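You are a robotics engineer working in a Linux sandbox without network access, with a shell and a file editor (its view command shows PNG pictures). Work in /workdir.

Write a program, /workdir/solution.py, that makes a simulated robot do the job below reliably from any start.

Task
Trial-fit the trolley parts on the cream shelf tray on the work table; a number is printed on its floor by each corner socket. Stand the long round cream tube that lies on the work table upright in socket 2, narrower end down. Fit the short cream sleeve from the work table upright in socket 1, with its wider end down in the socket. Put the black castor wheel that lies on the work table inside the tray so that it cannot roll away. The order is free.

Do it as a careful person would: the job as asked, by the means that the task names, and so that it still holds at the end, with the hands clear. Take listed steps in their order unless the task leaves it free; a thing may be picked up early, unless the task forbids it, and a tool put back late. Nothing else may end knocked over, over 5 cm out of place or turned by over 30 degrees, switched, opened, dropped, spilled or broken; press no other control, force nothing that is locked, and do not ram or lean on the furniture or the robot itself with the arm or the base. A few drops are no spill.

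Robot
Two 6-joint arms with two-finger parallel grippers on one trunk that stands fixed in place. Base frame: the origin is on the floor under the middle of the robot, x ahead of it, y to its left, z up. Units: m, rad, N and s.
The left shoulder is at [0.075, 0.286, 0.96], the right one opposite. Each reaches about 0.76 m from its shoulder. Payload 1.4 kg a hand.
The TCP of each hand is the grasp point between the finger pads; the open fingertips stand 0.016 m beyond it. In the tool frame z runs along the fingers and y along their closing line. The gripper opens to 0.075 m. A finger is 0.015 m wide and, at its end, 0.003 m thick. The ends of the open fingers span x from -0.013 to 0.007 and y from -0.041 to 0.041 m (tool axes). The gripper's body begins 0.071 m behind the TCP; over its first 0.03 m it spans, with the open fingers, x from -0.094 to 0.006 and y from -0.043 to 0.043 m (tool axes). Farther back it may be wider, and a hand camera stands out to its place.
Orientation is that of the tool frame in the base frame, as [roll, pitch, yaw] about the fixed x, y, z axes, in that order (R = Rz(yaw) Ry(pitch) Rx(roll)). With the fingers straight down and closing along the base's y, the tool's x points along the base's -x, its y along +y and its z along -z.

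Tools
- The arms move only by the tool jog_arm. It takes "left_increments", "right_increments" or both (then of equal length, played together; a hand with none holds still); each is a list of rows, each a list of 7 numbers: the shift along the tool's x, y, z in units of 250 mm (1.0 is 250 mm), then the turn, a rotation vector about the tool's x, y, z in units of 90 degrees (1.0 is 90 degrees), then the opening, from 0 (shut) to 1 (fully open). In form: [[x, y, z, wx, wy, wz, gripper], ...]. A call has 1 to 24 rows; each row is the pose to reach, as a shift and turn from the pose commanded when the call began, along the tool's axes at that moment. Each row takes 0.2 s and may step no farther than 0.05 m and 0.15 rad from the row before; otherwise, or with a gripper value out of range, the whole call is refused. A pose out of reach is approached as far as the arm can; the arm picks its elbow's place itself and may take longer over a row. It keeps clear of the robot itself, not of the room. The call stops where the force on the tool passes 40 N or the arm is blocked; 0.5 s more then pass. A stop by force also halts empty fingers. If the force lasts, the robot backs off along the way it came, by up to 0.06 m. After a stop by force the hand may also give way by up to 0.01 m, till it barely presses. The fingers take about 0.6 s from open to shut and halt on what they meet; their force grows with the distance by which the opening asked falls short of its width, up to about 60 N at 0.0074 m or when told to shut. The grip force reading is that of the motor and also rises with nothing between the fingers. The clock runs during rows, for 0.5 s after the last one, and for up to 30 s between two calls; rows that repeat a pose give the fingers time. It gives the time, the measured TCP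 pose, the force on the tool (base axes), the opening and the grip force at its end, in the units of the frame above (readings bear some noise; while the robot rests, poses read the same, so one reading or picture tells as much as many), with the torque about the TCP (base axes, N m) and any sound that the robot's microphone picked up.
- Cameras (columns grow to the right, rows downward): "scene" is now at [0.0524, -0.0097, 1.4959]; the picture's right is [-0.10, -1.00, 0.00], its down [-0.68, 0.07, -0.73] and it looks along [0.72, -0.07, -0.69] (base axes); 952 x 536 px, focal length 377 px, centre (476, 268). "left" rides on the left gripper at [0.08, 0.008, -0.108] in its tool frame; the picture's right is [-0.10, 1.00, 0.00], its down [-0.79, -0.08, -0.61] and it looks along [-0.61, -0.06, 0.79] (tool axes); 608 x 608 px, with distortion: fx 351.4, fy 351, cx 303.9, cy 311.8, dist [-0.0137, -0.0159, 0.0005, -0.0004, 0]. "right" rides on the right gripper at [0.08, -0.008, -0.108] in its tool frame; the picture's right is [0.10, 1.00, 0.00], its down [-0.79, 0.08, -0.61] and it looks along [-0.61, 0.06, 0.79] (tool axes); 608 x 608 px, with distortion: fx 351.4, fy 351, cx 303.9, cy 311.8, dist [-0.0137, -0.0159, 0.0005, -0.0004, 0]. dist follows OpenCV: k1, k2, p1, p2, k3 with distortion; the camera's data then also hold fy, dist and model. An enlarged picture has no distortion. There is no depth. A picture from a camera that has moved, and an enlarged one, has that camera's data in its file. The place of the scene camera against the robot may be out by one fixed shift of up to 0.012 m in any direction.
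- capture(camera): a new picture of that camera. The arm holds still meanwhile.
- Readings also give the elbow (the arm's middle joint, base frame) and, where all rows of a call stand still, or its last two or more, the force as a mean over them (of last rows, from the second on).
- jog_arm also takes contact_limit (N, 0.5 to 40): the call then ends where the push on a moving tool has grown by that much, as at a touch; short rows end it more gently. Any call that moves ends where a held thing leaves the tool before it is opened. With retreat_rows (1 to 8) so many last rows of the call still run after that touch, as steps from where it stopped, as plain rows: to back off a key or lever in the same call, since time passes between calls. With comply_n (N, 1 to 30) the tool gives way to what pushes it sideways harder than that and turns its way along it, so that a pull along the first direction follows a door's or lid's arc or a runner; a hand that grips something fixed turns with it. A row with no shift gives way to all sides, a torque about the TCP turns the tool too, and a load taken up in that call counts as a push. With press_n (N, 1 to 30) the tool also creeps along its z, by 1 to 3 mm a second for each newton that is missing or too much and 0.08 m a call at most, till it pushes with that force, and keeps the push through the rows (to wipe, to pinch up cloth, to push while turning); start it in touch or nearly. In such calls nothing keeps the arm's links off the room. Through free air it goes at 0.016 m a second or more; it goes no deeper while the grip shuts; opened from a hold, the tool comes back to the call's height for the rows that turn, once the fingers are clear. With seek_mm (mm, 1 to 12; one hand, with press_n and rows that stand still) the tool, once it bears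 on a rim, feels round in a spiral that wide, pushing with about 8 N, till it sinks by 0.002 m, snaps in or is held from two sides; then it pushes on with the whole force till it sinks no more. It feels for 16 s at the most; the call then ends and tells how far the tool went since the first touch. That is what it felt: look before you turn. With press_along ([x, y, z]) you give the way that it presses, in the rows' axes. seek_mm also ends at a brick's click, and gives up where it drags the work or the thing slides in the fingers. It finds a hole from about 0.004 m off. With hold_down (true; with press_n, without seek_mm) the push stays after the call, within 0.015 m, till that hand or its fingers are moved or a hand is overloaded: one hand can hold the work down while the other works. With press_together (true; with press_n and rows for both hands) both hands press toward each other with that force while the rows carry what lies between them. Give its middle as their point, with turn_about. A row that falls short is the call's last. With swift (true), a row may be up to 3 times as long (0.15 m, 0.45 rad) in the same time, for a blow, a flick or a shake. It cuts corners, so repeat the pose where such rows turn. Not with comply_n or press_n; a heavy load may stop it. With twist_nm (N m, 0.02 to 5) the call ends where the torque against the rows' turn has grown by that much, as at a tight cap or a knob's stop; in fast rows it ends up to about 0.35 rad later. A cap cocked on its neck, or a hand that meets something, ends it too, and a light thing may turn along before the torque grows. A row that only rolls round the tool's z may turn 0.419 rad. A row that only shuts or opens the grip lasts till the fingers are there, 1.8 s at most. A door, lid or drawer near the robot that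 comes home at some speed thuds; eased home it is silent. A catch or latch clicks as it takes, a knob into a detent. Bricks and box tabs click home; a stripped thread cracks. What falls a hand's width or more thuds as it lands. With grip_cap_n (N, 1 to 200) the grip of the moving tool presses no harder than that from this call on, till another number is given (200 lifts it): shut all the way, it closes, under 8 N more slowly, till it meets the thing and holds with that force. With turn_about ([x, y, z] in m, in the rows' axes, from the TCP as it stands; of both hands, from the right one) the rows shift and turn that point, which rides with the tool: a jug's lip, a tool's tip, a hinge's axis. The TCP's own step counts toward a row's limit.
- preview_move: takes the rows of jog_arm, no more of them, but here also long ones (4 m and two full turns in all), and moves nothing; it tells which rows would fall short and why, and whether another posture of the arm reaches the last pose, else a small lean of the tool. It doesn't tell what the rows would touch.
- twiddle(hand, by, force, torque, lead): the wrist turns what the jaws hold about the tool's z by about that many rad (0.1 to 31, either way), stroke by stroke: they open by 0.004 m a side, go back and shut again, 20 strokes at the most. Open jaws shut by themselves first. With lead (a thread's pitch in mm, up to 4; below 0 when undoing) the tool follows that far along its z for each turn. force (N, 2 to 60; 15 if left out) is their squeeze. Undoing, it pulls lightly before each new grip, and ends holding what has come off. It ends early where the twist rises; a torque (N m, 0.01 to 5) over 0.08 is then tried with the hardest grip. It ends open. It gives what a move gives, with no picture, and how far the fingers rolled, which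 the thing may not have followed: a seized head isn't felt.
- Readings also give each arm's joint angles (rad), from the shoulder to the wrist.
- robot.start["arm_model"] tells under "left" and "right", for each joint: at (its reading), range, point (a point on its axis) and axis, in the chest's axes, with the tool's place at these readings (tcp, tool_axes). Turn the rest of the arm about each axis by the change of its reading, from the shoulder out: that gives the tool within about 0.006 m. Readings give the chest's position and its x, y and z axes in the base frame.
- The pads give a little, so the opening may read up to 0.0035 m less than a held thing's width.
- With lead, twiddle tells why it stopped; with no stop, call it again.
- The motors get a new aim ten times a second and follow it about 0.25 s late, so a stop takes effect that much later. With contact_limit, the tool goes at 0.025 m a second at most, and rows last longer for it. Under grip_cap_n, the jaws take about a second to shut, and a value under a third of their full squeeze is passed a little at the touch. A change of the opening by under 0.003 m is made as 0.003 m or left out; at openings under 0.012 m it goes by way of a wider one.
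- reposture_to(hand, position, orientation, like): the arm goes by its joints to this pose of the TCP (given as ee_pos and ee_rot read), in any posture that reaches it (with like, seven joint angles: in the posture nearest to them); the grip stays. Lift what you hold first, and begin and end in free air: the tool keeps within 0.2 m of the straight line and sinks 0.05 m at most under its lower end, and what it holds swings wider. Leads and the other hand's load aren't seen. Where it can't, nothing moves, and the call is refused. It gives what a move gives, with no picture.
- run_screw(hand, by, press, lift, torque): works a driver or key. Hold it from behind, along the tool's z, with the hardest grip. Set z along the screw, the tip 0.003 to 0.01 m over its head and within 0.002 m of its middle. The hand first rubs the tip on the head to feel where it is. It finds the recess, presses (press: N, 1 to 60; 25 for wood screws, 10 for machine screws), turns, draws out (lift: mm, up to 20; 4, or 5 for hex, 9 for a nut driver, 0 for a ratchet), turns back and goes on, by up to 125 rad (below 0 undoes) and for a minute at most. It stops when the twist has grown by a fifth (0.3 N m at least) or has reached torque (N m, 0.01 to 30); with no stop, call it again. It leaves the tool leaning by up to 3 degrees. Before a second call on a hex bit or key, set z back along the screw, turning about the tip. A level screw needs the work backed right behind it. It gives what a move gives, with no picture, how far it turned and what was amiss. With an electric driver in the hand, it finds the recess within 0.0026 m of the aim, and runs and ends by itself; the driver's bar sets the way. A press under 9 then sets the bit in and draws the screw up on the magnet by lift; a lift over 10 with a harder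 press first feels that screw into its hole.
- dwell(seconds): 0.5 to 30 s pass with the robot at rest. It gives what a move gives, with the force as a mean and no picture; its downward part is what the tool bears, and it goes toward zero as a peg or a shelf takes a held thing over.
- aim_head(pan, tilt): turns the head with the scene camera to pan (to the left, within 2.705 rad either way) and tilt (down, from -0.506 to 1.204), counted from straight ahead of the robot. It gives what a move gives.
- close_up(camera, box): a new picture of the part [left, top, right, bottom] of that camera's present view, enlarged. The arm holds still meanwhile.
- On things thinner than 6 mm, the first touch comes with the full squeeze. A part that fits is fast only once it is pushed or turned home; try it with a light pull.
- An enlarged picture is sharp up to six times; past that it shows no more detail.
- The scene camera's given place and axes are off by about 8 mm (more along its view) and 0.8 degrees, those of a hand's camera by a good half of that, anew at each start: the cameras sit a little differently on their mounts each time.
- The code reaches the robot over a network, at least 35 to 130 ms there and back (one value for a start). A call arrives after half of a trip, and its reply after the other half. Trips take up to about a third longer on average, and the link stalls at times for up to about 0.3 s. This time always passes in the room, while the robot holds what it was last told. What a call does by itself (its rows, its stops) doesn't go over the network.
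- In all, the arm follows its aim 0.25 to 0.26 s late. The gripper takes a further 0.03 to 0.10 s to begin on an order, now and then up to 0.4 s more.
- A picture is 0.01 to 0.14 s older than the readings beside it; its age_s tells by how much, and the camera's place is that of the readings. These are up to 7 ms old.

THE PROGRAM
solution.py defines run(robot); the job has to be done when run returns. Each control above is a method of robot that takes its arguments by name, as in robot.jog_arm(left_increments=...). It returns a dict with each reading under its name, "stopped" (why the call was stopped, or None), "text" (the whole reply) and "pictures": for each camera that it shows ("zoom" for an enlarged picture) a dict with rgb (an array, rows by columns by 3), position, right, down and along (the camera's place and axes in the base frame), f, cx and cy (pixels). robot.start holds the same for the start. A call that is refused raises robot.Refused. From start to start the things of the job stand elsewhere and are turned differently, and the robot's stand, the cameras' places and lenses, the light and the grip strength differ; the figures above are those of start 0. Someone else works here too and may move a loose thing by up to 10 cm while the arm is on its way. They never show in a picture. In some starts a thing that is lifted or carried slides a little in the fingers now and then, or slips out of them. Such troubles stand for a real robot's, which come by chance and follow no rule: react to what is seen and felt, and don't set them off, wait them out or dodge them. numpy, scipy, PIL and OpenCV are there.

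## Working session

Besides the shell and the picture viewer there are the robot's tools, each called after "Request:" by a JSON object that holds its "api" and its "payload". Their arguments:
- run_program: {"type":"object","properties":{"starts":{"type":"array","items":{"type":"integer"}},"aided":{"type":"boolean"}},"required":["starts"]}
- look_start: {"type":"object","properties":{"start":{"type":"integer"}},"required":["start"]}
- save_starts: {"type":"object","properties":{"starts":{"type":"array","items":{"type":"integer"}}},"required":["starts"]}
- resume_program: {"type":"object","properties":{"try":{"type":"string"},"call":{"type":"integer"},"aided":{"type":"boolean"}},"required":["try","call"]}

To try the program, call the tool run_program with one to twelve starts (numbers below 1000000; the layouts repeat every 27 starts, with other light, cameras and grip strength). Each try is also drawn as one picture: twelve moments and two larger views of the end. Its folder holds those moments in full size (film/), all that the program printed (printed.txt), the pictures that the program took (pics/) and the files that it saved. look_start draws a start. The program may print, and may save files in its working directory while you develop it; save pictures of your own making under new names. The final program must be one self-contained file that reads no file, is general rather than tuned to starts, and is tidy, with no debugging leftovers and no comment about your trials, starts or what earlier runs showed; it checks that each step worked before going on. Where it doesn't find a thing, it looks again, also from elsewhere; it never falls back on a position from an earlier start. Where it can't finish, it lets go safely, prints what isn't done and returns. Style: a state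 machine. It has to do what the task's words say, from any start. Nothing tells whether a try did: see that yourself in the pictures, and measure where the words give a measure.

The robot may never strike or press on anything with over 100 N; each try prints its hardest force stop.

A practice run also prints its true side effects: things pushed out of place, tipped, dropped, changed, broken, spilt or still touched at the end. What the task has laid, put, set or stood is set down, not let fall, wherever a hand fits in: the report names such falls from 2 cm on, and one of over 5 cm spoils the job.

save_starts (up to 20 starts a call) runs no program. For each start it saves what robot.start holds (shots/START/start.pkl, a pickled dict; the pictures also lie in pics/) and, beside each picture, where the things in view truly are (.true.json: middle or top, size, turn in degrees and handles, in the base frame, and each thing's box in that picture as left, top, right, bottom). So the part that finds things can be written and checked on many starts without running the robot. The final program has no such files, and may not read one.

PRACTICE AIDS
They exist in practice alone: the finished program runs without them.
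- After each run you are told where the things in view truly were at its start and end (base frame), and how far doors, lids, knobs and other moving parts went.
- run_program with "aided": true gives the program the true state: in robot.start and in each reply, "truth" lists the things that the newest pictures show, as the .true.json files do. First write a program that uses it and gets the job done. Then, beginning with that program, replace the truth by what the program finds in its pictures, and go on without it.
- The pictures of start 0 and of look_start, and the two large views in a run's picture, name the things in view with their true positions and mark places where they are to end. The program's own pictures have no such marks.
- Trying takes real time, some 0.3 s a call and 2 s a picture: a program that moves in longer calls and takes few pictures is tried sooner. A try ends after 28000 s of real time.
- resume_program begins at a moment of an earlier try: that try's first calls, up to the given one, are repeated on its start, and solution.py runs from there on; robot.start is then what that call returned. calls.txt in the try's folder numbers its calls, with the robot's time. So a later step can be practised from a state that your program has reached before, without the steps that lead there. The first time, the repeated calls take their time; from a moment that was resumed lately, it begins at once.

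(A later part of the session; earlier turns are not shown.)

Request:
{"api": "run_program", "payload": {"starts": [1012,1013,1014,1015,1016,1017,1018,1019,1020,1021,1022,1023], "aided": false}}

```text
start 1012: the program ran to its end; ended at 791 s after 496 calls; force stops 0; side effects: none; picture: runs/034_start1012/film.png
truly, at the start (base frame, m): trolley post middle [0.402, -0.321, 0.777], turned -124.0 degrees; castor middle [0.246, -0.335, 0.768], turned 140.0 degrees; shelf tray top [0.555, 0.034, 0.771], turned 91.0 degrees; short sleeve middle [0.463, 0.339, 0.787], turned -26.0 degrees; shelf tray socket number 1 top [0.807, -0.129, 0.785], turned 91.0 degrees; castor wheel middle [0.223, -0.352, 0.799], turned to 57.9 degrees (shut 0.0, open 360.0); castor swivel middle [0.224, -0.35, 0.784], turned to -8.3 degrees (shut 0.0, open 360.0); castor wheel middle [0.213, -0.359, 0.778], turned to 58.6 degrees (shut 0.0, open 360.0); shelf tray middle [0.555, 0.034, 0.783], turned 91.0 degrees
truly, at the end (base frame, m): trolley post middle [0.787, 0.214, 0.955], turned -24.0 degrees; shelf tray socket number 2 top [0.787, 0.214, 0.785], turned 92.0 degrees; castor middle [0.222, -0.351, 0.781], turned 124.0 degrees; shelf tray top [0.542, 0.041, 0.771], turned 92.0 degrees; short sleeve middle [0.798, -0.116, 0.811], turned -77.0 degrees; shelf tray socket number 1 top [0.798, -0.116, 0.785], turned 92.0 degrees; castor wheel middle [0.183, -0.36, 0.793], turned to 62.3 degrees (shut 0.0, open 360.0); castor swivel middle [0.192, -0.357, 0.781], turned to -10.3 degrees (shut 0.0, open 360.0)
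truly, parts that move: castor wheel turns from 0 (shut) to 360 (open) degrees: 57.9 at the start, 57.9 to 58.6 on the way, 57.9 at the end; castor swivel turns from 0 (shut) to 360 (open) degrees: -8.3 at the start, -10.3 to -8.3 on the way, -10.3 at the end; castor wheel turns from 0 (shut) to 360 (open) degrees: 59.2 at the start, 58 to 59.2 on the way, 58 at the end; castor wheel turns from 0 (shut) to 360 (open) degrees: 62.4 at the start, 31.1 to 62.4 on the way, 31.2 at the end; castor wheel turns from 0 (shut) to 360 (open) degrees: 62.3 at the start, 62.3 to 62.3 on the way, 62.3 at the end
pick: the castor wheel left the fingers
pick: the castor wheel isn't where it was seen
pick: the castor wheel isn't where it was seen
pick: the castor wheel isn't where it was seen
pick: the castor wheel isn't where it was seen
pick: the castor wheel isn't where it was seen
pick: the castor wheel isn't where it was seen
pick: the castor wheel isn't where it was seen
pick: the castor wheel isn't where it was seen
pick: the castor wheel isn't where it was seen
pick: the castor wheel isn't where it was seen
pick: the castor wheel isn't where it was seen
pick: the castor wheel isn't where it was seen
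pick: the castor wheel isn't where it was seen
pick: the castor wheel isn't where it was seen
Not done: castor wheel.

start 1013: the program ran to its end; ended at 332 s after 198 calls; force stops 0; side effects: none; picture: runs/034_start1013/film.png
truly, at the start (base frame, m): trolley post middle [0.602, -0.271, 0.777], turned -124.0 degrees; shelf tray socket number 2 top [0.502, -0.033, 0.785], turned -95.0 degrees; castor middle [0.446, -0.285, 0.768], turned 140.0 degrees; shelf tray top [0.765, 0.11, 0.771], turned -95.0 degrees; short sleeve middle [0.61, 0.434, 0.787], turned -46.0 degrees; castor wheel middle [0.423, -0.302, 0.799], turned to 57.9 degrees (shut 0.0, open 360.0); castor wheel middle [0.413, -0.309, 0.778], turned to 58.6 degrees (shut 0.0, open 360.0); castor swivel middle [0.424, -0.3, 0.784], turned to -8.3 degrees (shut 0.0, open 360.0)
truly, at the end (base frame, m): trolley post middle [0.505, -0.032, 0.955], turned -159.0 degrees; shelf tray socket number 2 top [0.505, -0.032, 0.785], turned -95.0 degrees; castor middle [0.648, 0.041, 0.792], turned 113.0 degrees; shelf tray top [0.769, 0.11, 0.771], turned -95.0 degrees; short sleeve middle [0.534, 0.297, 0.811], turned -64.0 degrees; shelf tray socket number 1 top [0.534, 0.297, 0.785], turned -95.0 degrees
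truly, parts that move: castor wheel turns from 0 (shut) to 360 (open) degrees: 57.9 at the start, 57.9 to 58.6 on the way, 58.6 at the end; castor swivel turns from 0 (shut) to 360 (open) degrees: -8.3 at the start, -9.3 to -8.3 on the way, -9.1 at the end; castor wheel turns from 0 (shut) to 360 (open) degrees: 59.1 at the start, 59.1 to 79.7 on the way, 59.1 at the end; castor wheel turns from 0 (shut) to 360 (open) degrees: 79.5 at the start, 59.1 to 79.5 on the way, 59.1 at the end; castor wheel turns from 0 (shut) to 360 (open) degrees: 79.5 at the start, 59.1 to 79.5 on the way, 59.1 at the end; castor wheel turns from 0 (shut) to 360 (open) degrees: 79.5 at the start, 59.1 to 79.5 on the way, 59.1 at the end; castor wheel turns from 0 (shut) to 360 (open) degrees: 79.5 at the start, 59.1 to 79.5 on the way, 59.1 at the end; castor wheel turns from 0 (shut) to 360 (open) degrees: 79.5 at the start, 59.1 to 79.5 on the way, 59.1 at the end
All three parts are in place.

start 1014: the program ran to its end; ended at 326 s after 187 calls; force stops 0; side effects: none; picture: runs/034_start1014/film.png
truly, at the start (base frame, m): trolley post middle [0.602, -0.271, 0.777], turned -124.0 degrees; shelf tray socket number 2 top [0.4, 0.0, 0.785], turned -101.0 degrees; castor middle [0.446, -0.285, 0.768], turned 140.0 degrees; shelf tray top [0.677, 0.114, 0.771], turned -101.0 degrees; short sleeve middle [0.482, 0.4, 0.787], turned 7.0 degrees; shelf tray socket number 1 top [0.463, 0.324, 0.785], turned -101.0 degrees; castor wheel middle [0.423, -0.302, 0.799], turned to 57.9 degrees (shut 0.0, open 360.0); castor wheel middle [0.413, -0.309, 0.778], turned to 58.6 degrees (shut 0.0, open 360.0); castor swivel middle [0.424, -0.3, 0.784], turned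 to -8.3 degrees (shut 0.0, open 360.0); shelf tray middle [0.677, 0.114, 0.783], turned -101.0 degrees
truly, at the end (base frame, m): trolley post middle [0.401, 0.005, 0.955], turned 53.0 degrees; shelf tray socket number 2 top [0.401, 0.005, 0.785], turned -102.0 degrees; castor middle [0.532, 0.108, 0.792], turned 157.0 degrees; shelf tray top [0.679, 0.117, 0.771], turned -102.0 degrees; short sleeve middle [0.467, 0.329, 0.811], turned -19.0 degrees; shelf tray socket number 1 top [0.467, 0.329, 0.785], turned -102.0 degrees
truly, parts that move: castor wheel turns from 0 (shut) to 360 (open) degrees: 57.9 at the start, 57.9 to 58.6 on the way, 57.9 at the end; castor swivel turns from 0 (shut) to 360 (open) degrees: -8.3 at the start, -8.3 to -8.3 on the way, -8.3 at the end; castor wheel turns from 0 (shut) to 360 (open) degrees: 55.4 at the start, 55.4 to 57.7 on the way, 57.7 at the end; castor wheel turns from 0 (shut) to 360 (open) degrees: 55.3 at the start, 55.3 to 57.7 on the way, 57.7 at the end; castor wheel turns from 0 (shut) to 360 (open) degrees: 55.3 at the start, 55.3 to 57.7 on the way, 57.7 at the end; castor wheel turns from 0 (shut) to 360 (open) degrees: 55.3 at the start, 55.3 to 57.7 on the way, 57.7 at the end; castor wheel turns from 0 (shut) to 360 (open) degrees: 55.3 at the start, 55.3 to 57.7 on the way, 57.7 at the end; castor wheel turns from 0 (shut) to 360 (open) degrees: 55.3 at the start, 55.3 to 57.7 on the way, 57.7 at the end
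All three parts are in place.

start 1015: the program ran to its end; ended at 482 s after 265 calls; force stops 0; side effects: none; picture: runs/034_start1015/film.png
truly, at the start (base frame, m): trolley post middle [0.452, -0.171, 0.777], turned -124.0 degrees; castor middle [0.296, -0.185, 0.768], turned 140.0 degrees; shelf tray top [0.539, 0.187, 0.771], turned 81.0 degrees; short sleeve middle [0.518, 0.468, 0.787], turned -87.0 degrees; shelf tray socket number 1 top [0.762, -0.014, 0.785], turned 81.0 degrees; castor wheel middle [0.273, -0.202, 0.799], turned to 57.9 degrees (shut 0.0, open 360.0); castor wheel middle [0.263, -0.209, 0.778], turned to 58.6 degrees (shut 0.0, open 360.0); castor swivel middle [0.274, -0.2, 0.784], turned to -8.3 degrees (shut 0.0, open 360.0); shelf tray middle [0.539, 0.187, 0.783], turned 81.0 degrees
truly, at the end (base frame, m): trolley post middle [0.809, 0.315, 0.955], turned -167.0 degrees; shelf tray socket number 2 top [0.809, 0.315, 0.785], turned 81.0 degrees; castor middle [0.431, 0.176, 0.792], turned 162.0 degrees; shelf tray top [0.537, 0.189, 0.771], turned 81.0 degrees; short sleeve middle [0.709, 0.125, 0.787], turned -73.0 degrees; shelf tray socket number 1 top [0.759, -0.011, 0.785], turned 81.0 degrees
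truly, parts that move: castor wheel turns from 0 (shut) to 360 (open) degrees: 57.9 at the start, 57.9 to 58.6 on the way, 58.1 at the end; castor swivel turns from 0 (shut) to 360 (open) degrees: -8.3 at the start, -8.3 to -8.2 on the way, -8.2 at the end; castor wheel turns from 0 (shut) to 360 (open) degrees: 58.5 at the start, 58.1 to 58.5 on the way, 58.1 at the end; castor wheel turns from 0 (shut) to 360 (open) degrees: 58.5 at the start, 58.1 to 58.5 on the way, 58.1 at the end; castor wheel turns from 0 (shut) to 360 (open) degrees: 58.5 at the start, 58.1 to 58.5 on the way, 58.1 at the end; castor wheel turns from 0 (shut) to 360 (open) degrees: 58.5 at the start, 58.1 to 58.5 on the way, 58.1 at the end; castor wheel turns from 0 (shut) to 360 (open) degrees: 58.5 at the start, 58.1 to 58.5 on the way, 58.1 at the end; castor wheel turns from 0 (shut) to 360 (open) degrees: 61 at the start, 58.1 to 61 on the way, 58.1 at the end
carry_to_socket: the short sleeve left the fingers
Not done: short sleeve.

start 1016: the program ran to its end; ended at 370 s after 210 calls; force stops 0; side effects: none; picture: runs/034_start1016/film.png
truly, at the start (base frame, m): trolley post middle [0.452, -0.571, 0.777], turned -124.0 degrees; shelf tray socket number 2 top [0.431, 0.175, 0.785], turned 175.0 degrees; shelf tray top [0.574, -0.088, 0.771], turned 175.0 degrees; short sleeve middle [0.313, 0.173, 0.787], turned -44.0 degrees; shelf tray middle [0.574, -0.088, 0.783], turned 175.0 degrees
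truly, at the end (base frame, m): trolley post middle [0.383, 0.156, 0.955], turned 66.0 degrees; shelf tray socket number 2 top [0.383, 0.156, 0.785], turned -178.0 degrees; castor middle [0.536, -0.244, 0.792], turned 122.0 degrees; shelf tray top [0.557, -0.088, 0.771], turned -178.0 degrees; short sleeve middle [0.712, 0.168, 0.811], turned 1.0 degrees; shelf tray socket number 1 top [0.712, 0.168, 0.785], turned -178.0 degrees
truly, parts that move: castor wheel turns from 0 (shut) to 360 (open) degrees: 57.9 at the start, 57.9 to 58.6 on the way, 57.9 at the end; castor swivel turns from 0 (shut) to 360 (open) degrees: -8.3 at the start, -8.3 to -7.8 on the way, -7.8 at the end; castor wheel turns from 0 (shut) to 360 (open) degrees: 56.1 at the start, 56.1 to 57.7 on the way, 57.7 at the end; castor wheel turns from 0 (shut) to 360 (open) degrees: 53.4 at the start, 53.4 to 57.7 on the way, 57.7 at the end; castor wheel turns from 0 (shut) to 360 (open) degrees: 53.4 at the start, 53.4 to 57.7 on the way, 57.7 at the end; castor wheel turns from 0 (shut) to 360 (open) degrees: 53.4 at the start, 53.4 to 57.7 on the way, 57.7 at the end; castor wheel turns from 0 (shut) to 360 (open) degrees: 53.4 at the start, 53.4 to 57.7 on the way, 57.7 at the end; castor wheel turns from 0 (shut) to 360 (open) degrees: 53.4 at the start, 53.4 to 57.7 on the way, 57.7 at the end
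All three parts are in place.

start 1017: the program ran to its end; ended at 582 s after 339 calls; force stops 0; side effects: none; picture: runs/034_start1017/film.png
truly, at the start (base frame, m): trolley post middle [0.452, -0.371, 0.777], turned -124.0 degrees; shelf tray socket number 2 top [0.802, 0.157, 0.785], turned 82.0 degrees; castor middle [0.296, -0.385, 0.768], turned 140.0 degrees; shelf tray top [0.532, 0.027, 0.771], turned 82.0 degrees; short sleeve middle [0.46, 0.314, 0.787], turned -174.0 degrees; shelf tray socket number 1 top [0.758, -0.17, 0.785], turned 82.0 degrees; castor wheel middle [0.273, -0.402, 0.799], turned to 57.9 degrees (shut 0.0, open 360.0); castor swivel middle [0.274, -0.4, 0.784], turned to -8.3 degrees (shut 0.0, open 360.0); castor wheel middle [0.263, -0.409, 0.778], turned to 58.6 degrees (shut 0.0, open 360.0); shelf tray middle [0.532, 0.027, 0.783], turned 82.0 degrees
truly, at the end (base frame, m): trolley post middle [0.798, 0.143, 0.955], turned -74.0 degrees; shelf tray socket number 2 top [0.798, 0.143, 0.785], turned 81.0 degrees; castor middle [0.425, 0.028, 0.792], turned 153.0 degrees; shelf tray top [0.524, 0.021, 0.771], turned 81.0 degrees; short sleeve middle [0.744, -0.183, 0.811], turned 74.0 degrees; shelf tray socket number 1 top [0.744, -0.183, 0.785], turned 81.0 degrees
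truly, parts that move: castor wheel turns from 0 (shut) to 360 (open) degrees: 57.9 at the start, 57.9 to 58.6 on the way, 58.6 at the end; castor swivel turns from 0 (shut) to 360 (open) degrees: -8.3 at the start, -8.3 to -8.1 on the way, -8.1 at the end; castor wheel turns from 0 (shut) to 360 (open) degrees: 58.2 at the start, 57.9 to 58.2 on the way, 57.9 at the end; castor wheel turns from 0 (shut) to 360 (open) degrees: 58.2 at the start, 57.9 to 58.2 on the way, 57.9 at the end; castor wheel turns from 0 (shut) to 360 (open) degrees: 58.2 at the start, 57.9 to 58.2 on the way, 57.9 at the end; castor wheel turns from 0 (shut) to 360 (open) degrees: 58.2 at the start, 57.9 to 58.2 on the way, 57.9 at the end; castor wheel turns from 0 (shut) to 360 (open) degrees: 58.2 at the start, 57.9 to 58.2 on the way, 57.9 at the end; castor wheel turns from 0 (shut) to 360 (open) degrees: 58.2 at the start, 57.9 to 58.2 on the way, 57.9 at the end
pick: the long tube isn't where it was seen
All three parts are in place.

start 1018: the program ran to its end; ended at 597 s after 316 calls; force stops 0; side effects: none; picture: runs/034_start1018/film.png
truly, at the start (base frame, m): trolley post middle [0.402, -0.321, 0.777], turned -124.0 degrees; castor middle [0.246, -0.335, 0.768], turned 140.0 degrees; shelf tray top [0.534, 0.042, 0.771], turned 88.0 degrees; short sleeve middle [0.467, 0.313, 0.787], turned -90.0 degrees; shelf tray socket number 1 top [0.78, -0.13, 0.785], turned 88.0 degrees; castor wheel middle [0.223, -0.352, 0.799], turned to 57.9 degrees (shut 0.0, open 360.0); castor swivel middle [0.224, -0.35, 0.784], turned to -8.3 degrees (shut 0.0, open 360.0); castor wheel middle [0.213, -0.359, 0.778], turned to 58.6 degrees (shut 0.0,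 open 360.0); shelf tray middle [0.534, 0.042, 0.783], turned 88.0 degrees
truly, at the end (base frame, m): trolley post middle [0.785, 0.184, 0.955], turned -69.0 degrees; shelf tray socket number 2 top [0.785, 0.184, 0.785], turned 87.0 degrees; castor middle [0.419, -0.022, 0.792], turned 85.0 degrees; shelf tray top [0.526, 0.033, 0.771], turned 87.0 degrees; short sleeve middle [0.766, -0.146, 0.811], turned -174.0 degrees; shelf tray socket number 1 top [0.766, -0.146, 0.785], turned 87.0 degrees
truly, parts that move: castor wheel turns from 0 (shut) to 360 (open) degrees: 57.9 at the start, 57.9 to 58.6 on the way, 57.9 at the end; castor swivel turns from 0 (shut) to 360 (open) degrees: -8.3 at the start, -8.3 to -8.2 on the way, -8.2 at the end; castor wheel turns from 0 (shut) to 360 (open) degrees: 59.1 at the start, 57.9 to 59.1 on the way, 57.9 at the end; castor wheel turns from 0 (shut) to 360 (open) degrees: 59.2 at the start, 57.9 to 59.2 on the way, 57.9 at the end; castor wheel turns from 0 (shut) to 360 (open) degrees: 59.2 at the start, 57.9 to 59.2 on the way, 57.9 at the end; castor wheel turns from 0 (shut) to 360 (open) degrees: 59.2 at the start, 57.9 to 59.2 on the way, 57.9 at the end; castor wheel turns from 0 (shut) to 360 (open) degrees: 59.2 at the start, 57.9 to 59.2 on the way, 57.9 at the end; castor wheel turns from 0 (shut) to 360 (open) degrees: 59.2 at the start, 57.9 to 59.2 on the way, 57.9 at the end
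pick: the left hand fell short of its way
All three parts are in place.

start 1019: the program ran to its end; ended at 242 s after 143 calls; force stops 0; side effects: none; picture: runs/034_start1019/film.png
truly, at the start (base frame, m): trolley post middle [0.602, -0.321, 0.777], turned -124.0 degrees; shelf tray socket number 2 top [0.428, -0.144, 0.785], turned -82.0 degrees; castor middle [0.446, -0.335, 0.768], turned 140.0 degrees; shelf tray top [0.654, 0.053, 0.771], turned -82.0 degrees; short sleeve middle [0.437, 0.368, 0.787], turned 33.0 degrees; castor wheel middle [0.423, -0.352, 0.799], turned to 57.9 degrees (shut 0.0, open 360.0); castor wheel middle [0.413, -0.359, 0.778], turned to 58.6 degrees (shut 0.0, open 360.0); castor swivel middle [0.424, -0.35, 0.784], turned to -8.3 degrees (shut 0.0, open 360.0)
truly, at the end (base frame, m): trolley post middle [0.428, -0.144, 0.955], turned 32.0 degrees; shelf tray socket number 2 top [0.428, -0.144, 0.785], turned -82.0 degrees; castor middle [0.575, 0.026, 0.792], turned 147.0 degrees; shelf tray top [0.654, 0.053, 0.771], turned -82.0 degrees; short sleeve middle [0.384, 0.184, 0.811], turned -16.0 degrees; shelf tray socket number 1 top [0.384, 0.184, 0.785], turned -82.0 degrees
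truly, parts that move: castor wheel turns from 0 (shut) to 360 (open) degrees: 57.9 at the start, 57.9 to 58.6 on the way, 58.6 at the end; castor swivel turns from 0 (shut) to 360 (open) degrees: -8.3 at the start, -8.3 to -8.3 on the way, -8.3 at the end; castor wheel turns from 0 (shut) to 360 (open) degrees: 58.8 at the start, 57.9 to 58.8 on the way, 57.9 at the end; castor wheel turns from 0 (shut) to 360 (open) degrees: 58.2 at the start, 57.9 to 58.2 on the way, 57.9 at the end; castor wheel turns from 0 (shut) to 360 (open) degrees: 58.2 at the start, 57.9 to 58.2 on the way, 57.9 at the end; castor wheel turns from 0 (shut) to 360 (open) degrees: 58.2 at the start, 57.9 to 58.2 on the way, 57.9 at the end; castor wheel turns from 0 (shut) to 360 (open) degrees: 58.2 at the start, 57.9 to 58.2 on the way, 57.9 at the end; castor wheel turns from 0 (shut) to 360 (open) degrees: 58.2 at the start, 57.9 to 58.2 on the way, 57.9 at the end
All three parts are in place.

start 1020: the program ran to its end; ended at 335 s after 188 calls; force stops 0; side effects: none; picture: runs/034_start1020/film.png
truly, at the start (base frame, m): trolley post middle [0.452, -0.471, 0.777], turned -124.0 degrees; shelf tray socket number 2 top [0.421, 0.183, 0.785], turned 180.0 degrees; castor middle [0.296, -0.485, 0.768], turned 140.0 degrees; shelf tray top [0.586, -0.067, 0.771], turned 180.0 degrees; short sleeve middle [0.305, 0.237, 0.787], turned 100.0 degrees; shelf tray middle [0.586, -0.067, 0.783], turned 180.0 degrees; castor wheel middle [0.273, -0.502, 0.799], turned to 57.9 degrees (shut 0.0, open 360.0); castor swivel middle [0.274, -0.5, 0.784], turned to -8.3 degrees (shut 0.0, open 360.0); castor wheel middle [0.262, -0.509, 0.778], turned to 58.6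 degrees (shut 0.0, open 360.0)
truly, at the end (base frame, m): trolley post middle [0.398, 0.195, 0.955], turned 50.0 degrees; shelf tray socket number 2 top [0.398, 0.195, 0.785], turned 179.0 degrees; castor middle [0.548, -0.191, 0.792], turned 128.0 degrees; shelf tray top [0.558, -0.058, 0.771], turned 179.0 degrees; short sleeve middle [0.728, 0.189, 0.811], turned 149.0 degrees; shelf tray socket number 1 top [0.728, 0.189, 0.785], turned 179.0 degrees
truly, parts that move: castor wheel turns from 0 (shut) to 360 (open) degrees: 57.9 at the start, 57.9 to 58.6 on the way, 57.9 at the end; castor swivel turns from 0 (shut) to 360 (open) degrees: -8.3 at the start, -8.6 to -8.3 on the way, -8.6 at the end; castor wheel turns from 0 (shut) to 360 (open) degrees: 58.7 at the start, 57.9 to 58.7 on the way, 57.9 at the end; castor wheel turns from 0 (shut) to 360 (open) degrees: 58.7 at the start, 57.9 to 58.7 on the way, 57.9 at the end; castor wheel turns from 0 (shut) to 360 (open) degrees: 58.7 at the start, 57.9 to 58.7 on the way, 57.9 at the end; castor wheel turns from 0 (shut) to 360 (open) degrees: 58.7 at the start, 57.9 to 58.7 on the way, 57.9 at the end; castor wheel turns from 0 (shut) to 360 (open) degrees: 58.7 at the start, 57.9 to 58.7 on the way, 57.9 at the end; castor wheel turns from 0 (shut) to 360 (open) degrees: 58.7 at the start, 57.9 to 58.7 on the way, 57.9 at the end
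All three parts are in place.

start 1021: the program ran to its end; ended at 319 s after 179 calls; force stops 0; side effects: none; picture: runs/034_start1021/film.png
truly, at the start (base frame, m): trolley post middle [0.602, -0.321, 0.777], turned -124.0 degrees; shelf tray socket number 2 top [0.432, -0.139, 0.785], turned -89.0 degrees; castor middle [0.446, -0.335, 0.768], turned 140.0 degrees; shelf tray top [0.678, 0.032, 0.771], turned -89.0 degrees; short sleeve middle [0.587, 0.291, 0.787], turned 45.0 degrees; castor wheel middle [0.423, -0.352, 0.799], turned to 57.9 degrees (shut 0.0, open 360.0); castor wheel middle [0.413, -0.359, 0.778], turned to 58.6 degrees (shut 0.0, open 360.0); castor swivel middle [0.424, -0.35, 0.784], turned to -8.3 degrees (shut 0.0, open 360.0)
truly, at the end (base frame, m): trolley post middle [0.433, -0.138, 0.955], turned -7.0 degrees; shelf tray socket number 2 top [0.433, -0.138, 0.785], turned -89.0 degrees; castor middle [0.574, -0.016, 0.792], turned 144.0 degrees; shelf tray top [0.679, 0.033, 0.771], turned -89.0 degrees; short sleeve middle [0.425, 0.192, 0.811], turned 12.0 degrees; shelf tray socket number 1 top [0.425, 0.192, 0.785], turned -89.0 degrees
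truly, parts that move: castor wheel turns from 0 (shut) to 360 (open) degrees: 57.9 at the start, 57.9 to 58.6 on the way, 58.6 at the end; castor swivel turns from 0 (shut) to 360 (open) degrees: -8.3 at the start, -8.3 to -8.3 on the way, -8.3 at the end; castor wheel turns from 0 (shut) to 360 (open) degrees: 59 at the start, 57.9 to 59 on the way, 57.9 at the end; castor wheel turns from 0 (shut) to 360 (open) degrees: 58.3 at the start, 57.9 to 58.3 on the way, 57.9 at the end; castor wheel turns from 0 (shut) to 360 (open) degrees: 58.3 at the start, 57.9 to 58.3 on the way, 57.9 at the end; castor wheel turns from 0 (shut) to 360 (open) degrees: 58.3 at the start, 57.9 to 58.3 on the way, 57.9 at the end; castor wheel turns from 0 (shut) to 360 (open) degrees: 58.3 at the start, 57.9 to 58.3 on the way, 57.9 at the end; castor wheel turns from 0 (shut) to 360 (open) degrees: 58.4 at the start, 57.9 to 58.4 on the way, 57.9 at the end
All three parts are in place.

start 1022: the program ran to its end; ended at 368 s after 206 calls; force stops 0; side effects: none; picture: runs/034_start1022/film.png
truly, at the start (base frame, m): trolley post middle [0.652, -0.321, 0.777], turned -124.0 degrees; shelf tray socket number 2 top [0.437, -0.146, 0.785], turned -78.0 degrees; shelf tray top [0.647, 0.067, 0.771], turned -78.0 degrees; short sleeve middle [0.697, 0.377, 0.787], turned 83.0 degrees; shelf tray socket number 1 top [0.368, 0.176, 0.785], turned -78.0 degrees; castor wheel middle [0.473, -0.352, 0.799], turned to 57.9 degrees (shut 0.0, open 360.0); castor wheel middle [0.463, -0.359, 0.778], turned to 58.6 degrees (shut 0.0, open 360.0); castor swivel middle [0.474, -0.35, 0.784], turned to -8.3 degrees (shut 0.0, open 360.0); shelf tray middle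 [0.647, 0.067, 0.783], turned -78.0 degrees
truly, at the end (base frame, m): trolley post middle [0.438, -0.147, 0.955], turned 73.0 degrees; shelf tray socket number 2 top [0.438, -0.147, 0.785], turned -78.0 degrees; castor middle [0.573, 0.027, 0.792], turned 147.0 degrees; shelf tray top [0.648, 0.067, 0.771], turned -78.0 degrees; short sleeve middle [0.369, 0.176, 0.811], turned 11.0 degrees; shelf tray socket number 1 top [0.369, 0.176, 0.785], turned -78.0 degrees
truly, parts that move: castor wheel turns from 0 (shut) to 360 (open) degrees: 57.9 at the start, 57.9 to 58.6 on the way, 58 at the end; castor swivel turns from 0 (shut) to 360 (open) degrees: -8.3 at the start, -8.3 to -7.7 on the way, -7.7 at the end; castor wheel turns from 0 (shut) to 360 (open) degrees: 58 at the start, 58 to 58 on the way, 58 at the end; castor wheel turns from 0 (shut) to 360 (open) degrees: 58 at the start, 58 to 58 on the way, 58 at the end; castor wheel turns from 0 (shut) to 360 (open) degrees: 58 at the start, 58 to 58 on the way, 58 at the end; castor wheel turns from 0 (shut) to 360 (open) degrees: 58 at the start, 58 to 58 on the way, 58 at the end; castor wheel turns from 0 (shut) to 360 (open) degrees: 58 at the start, 58 to 58 on the way, 58 at the end; castor wheel turns from 0 (shut) to 360 (open) degrees: 58 at the start, 58 to 58 on the way, 58 at the end
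pick: the long tube left the fingers
All three parts are in place.

start 1023: the program ran to its end; ended at 609 s after 349 calls; force stops 0; side effects: none; picture: runs/034_start1023/film.png
truly, at the start (base frame, m): trolley post middle [0.652, -0.013, 0.777], turned -79.0 degrees; shelf tray socket number 2 top [0.617, 0.641, 0.785], turned 125.0 degrees; castor middle [0.552, -0.133, 0.768], turned -175.0 degrees; shelf tray top [0.506, 0.363, 0.771], turned 125.0 degrees; shelf tray socket number 1 top [0.805, 0.37, 0.785], turned 125.0 degrees; castor wheel middle [0.548, -0.162, 0.799], turned to 57.9 degrees (shut 0.0, open 360.0); castor wheel middle [0.545, -0.174, 0.778], turned to 58.6 degrees (shut 0.0, open 360.0); castor swivel middle [0.547, -0.159, 0.784], turned to -8.3 degrees (shut 0.0, open 360.0); shelf tray middle [0.506, 0.363, 0.783], turned 125.0 degrees
truly, at the end (base frame, m): trolley post middle [0.615, 0.634, 0.955], turned 48.0 degrees; shelf tray socket number 2 top [0.615, 0.634, 0.785], turned 123.0 degrees; castor middle [0.366, 0.197, 0.792], turned -14.0 degrees; shelf tray top [0.497, 0.358, 0.771], turned 123.0 degrees; short sleeve middle [0.796, 0.358, 0.811], turned 137.0 degrees; shelf tray socket number 1 top [0.796, 0.358, 0.785], turned 123.0 degrees
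truly, parts that move: castor wheel turns from 0 (shut) to 360 (open) degrees: 57.9 at the start, 57.9 to 58.7 on the way, 57.9 at the end; castor swivel turns from 0 (shut) to 360 (open) degrees: -8.3 at the start, -8.3 to -8.1 on the way, -8.1 at the end; castor wheel turns from 0 (shut) to 360 (open) degrees: 7.3 at the start, 7.3 to 47.8 on the way, 47.8 at the end; castor wheel turns from 0 (shut) to 360 (open) degrees: 7.8 at the start, 7.8 to 40.1 on the way, 7.8 at the end; castor wheel turns from 0 (shut) to 360 (open) degrees: 40.1 at the start, 7.8 to 40.1 on the way, 7.8 at the end; castor wheel turns from 0 (shut) to 360 (open) degrees: 38.6 at the start, 7.8 to 38.6 on the way, 7.8 at the end; castor wheel turns from 0 (shut) to 360 (open) degrees: 38.6 at the start, 7.8 to 38.6 on the way, 7.8 at the end; castor wheel turns from 0 (shut) to 360 (open) degrees: 38.6 at the start, 7.8 to 38.6 on the way, 7.8 at the end
pick: the castor wheel left the fingers
carry_to_socket: the short sleeve doesn't sit right in the fingers
All three parts are in place.
```

```bash
cd /workdir; ls runs | tail -20; cat runs/034_start1012/printed.txt | head -40; cat runs/034_start1015/printed.txt
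```

```text
031_start1008
031_start1009
031_start1010
031_start1011
033_start1002
033_start1009
033_start40
033_start61
034_start1012
034_start1013
034_start1014
034_start1015
034_start1016
034_start1017
034_start1018
034_start1019
034_start1020
034_start1021
034_start1022
034_start1023
pick: the castor wheel left the fingers
pick: the castor wheel isn't where it was seen
pick: the castor wheel isn't where it was seen
pick: the castor wheel isn't where it was seen
pick: the castor wheel isn't where it was seen
pick: the castor wheel isn't where it was seen
pick: the castor wheel isn't where it was seen
pick: the castor wheel isn't where it was seen
pick: the castor wheel isn't where it was seen
pick: the castor wheel isn't where it was seen
pick: the castor wheel isn't where it was seen
pick: the castor wheel isn't where it was seen
pick: the castor wheel isn't where it was seen
pick: the castor wheel isn't where it was seen
pick: the castor wheel isn't where it was seen
Not done: castor wheel.
carry_to_socket: the short sleeve left the fingers
Not done: short sleeve.
```

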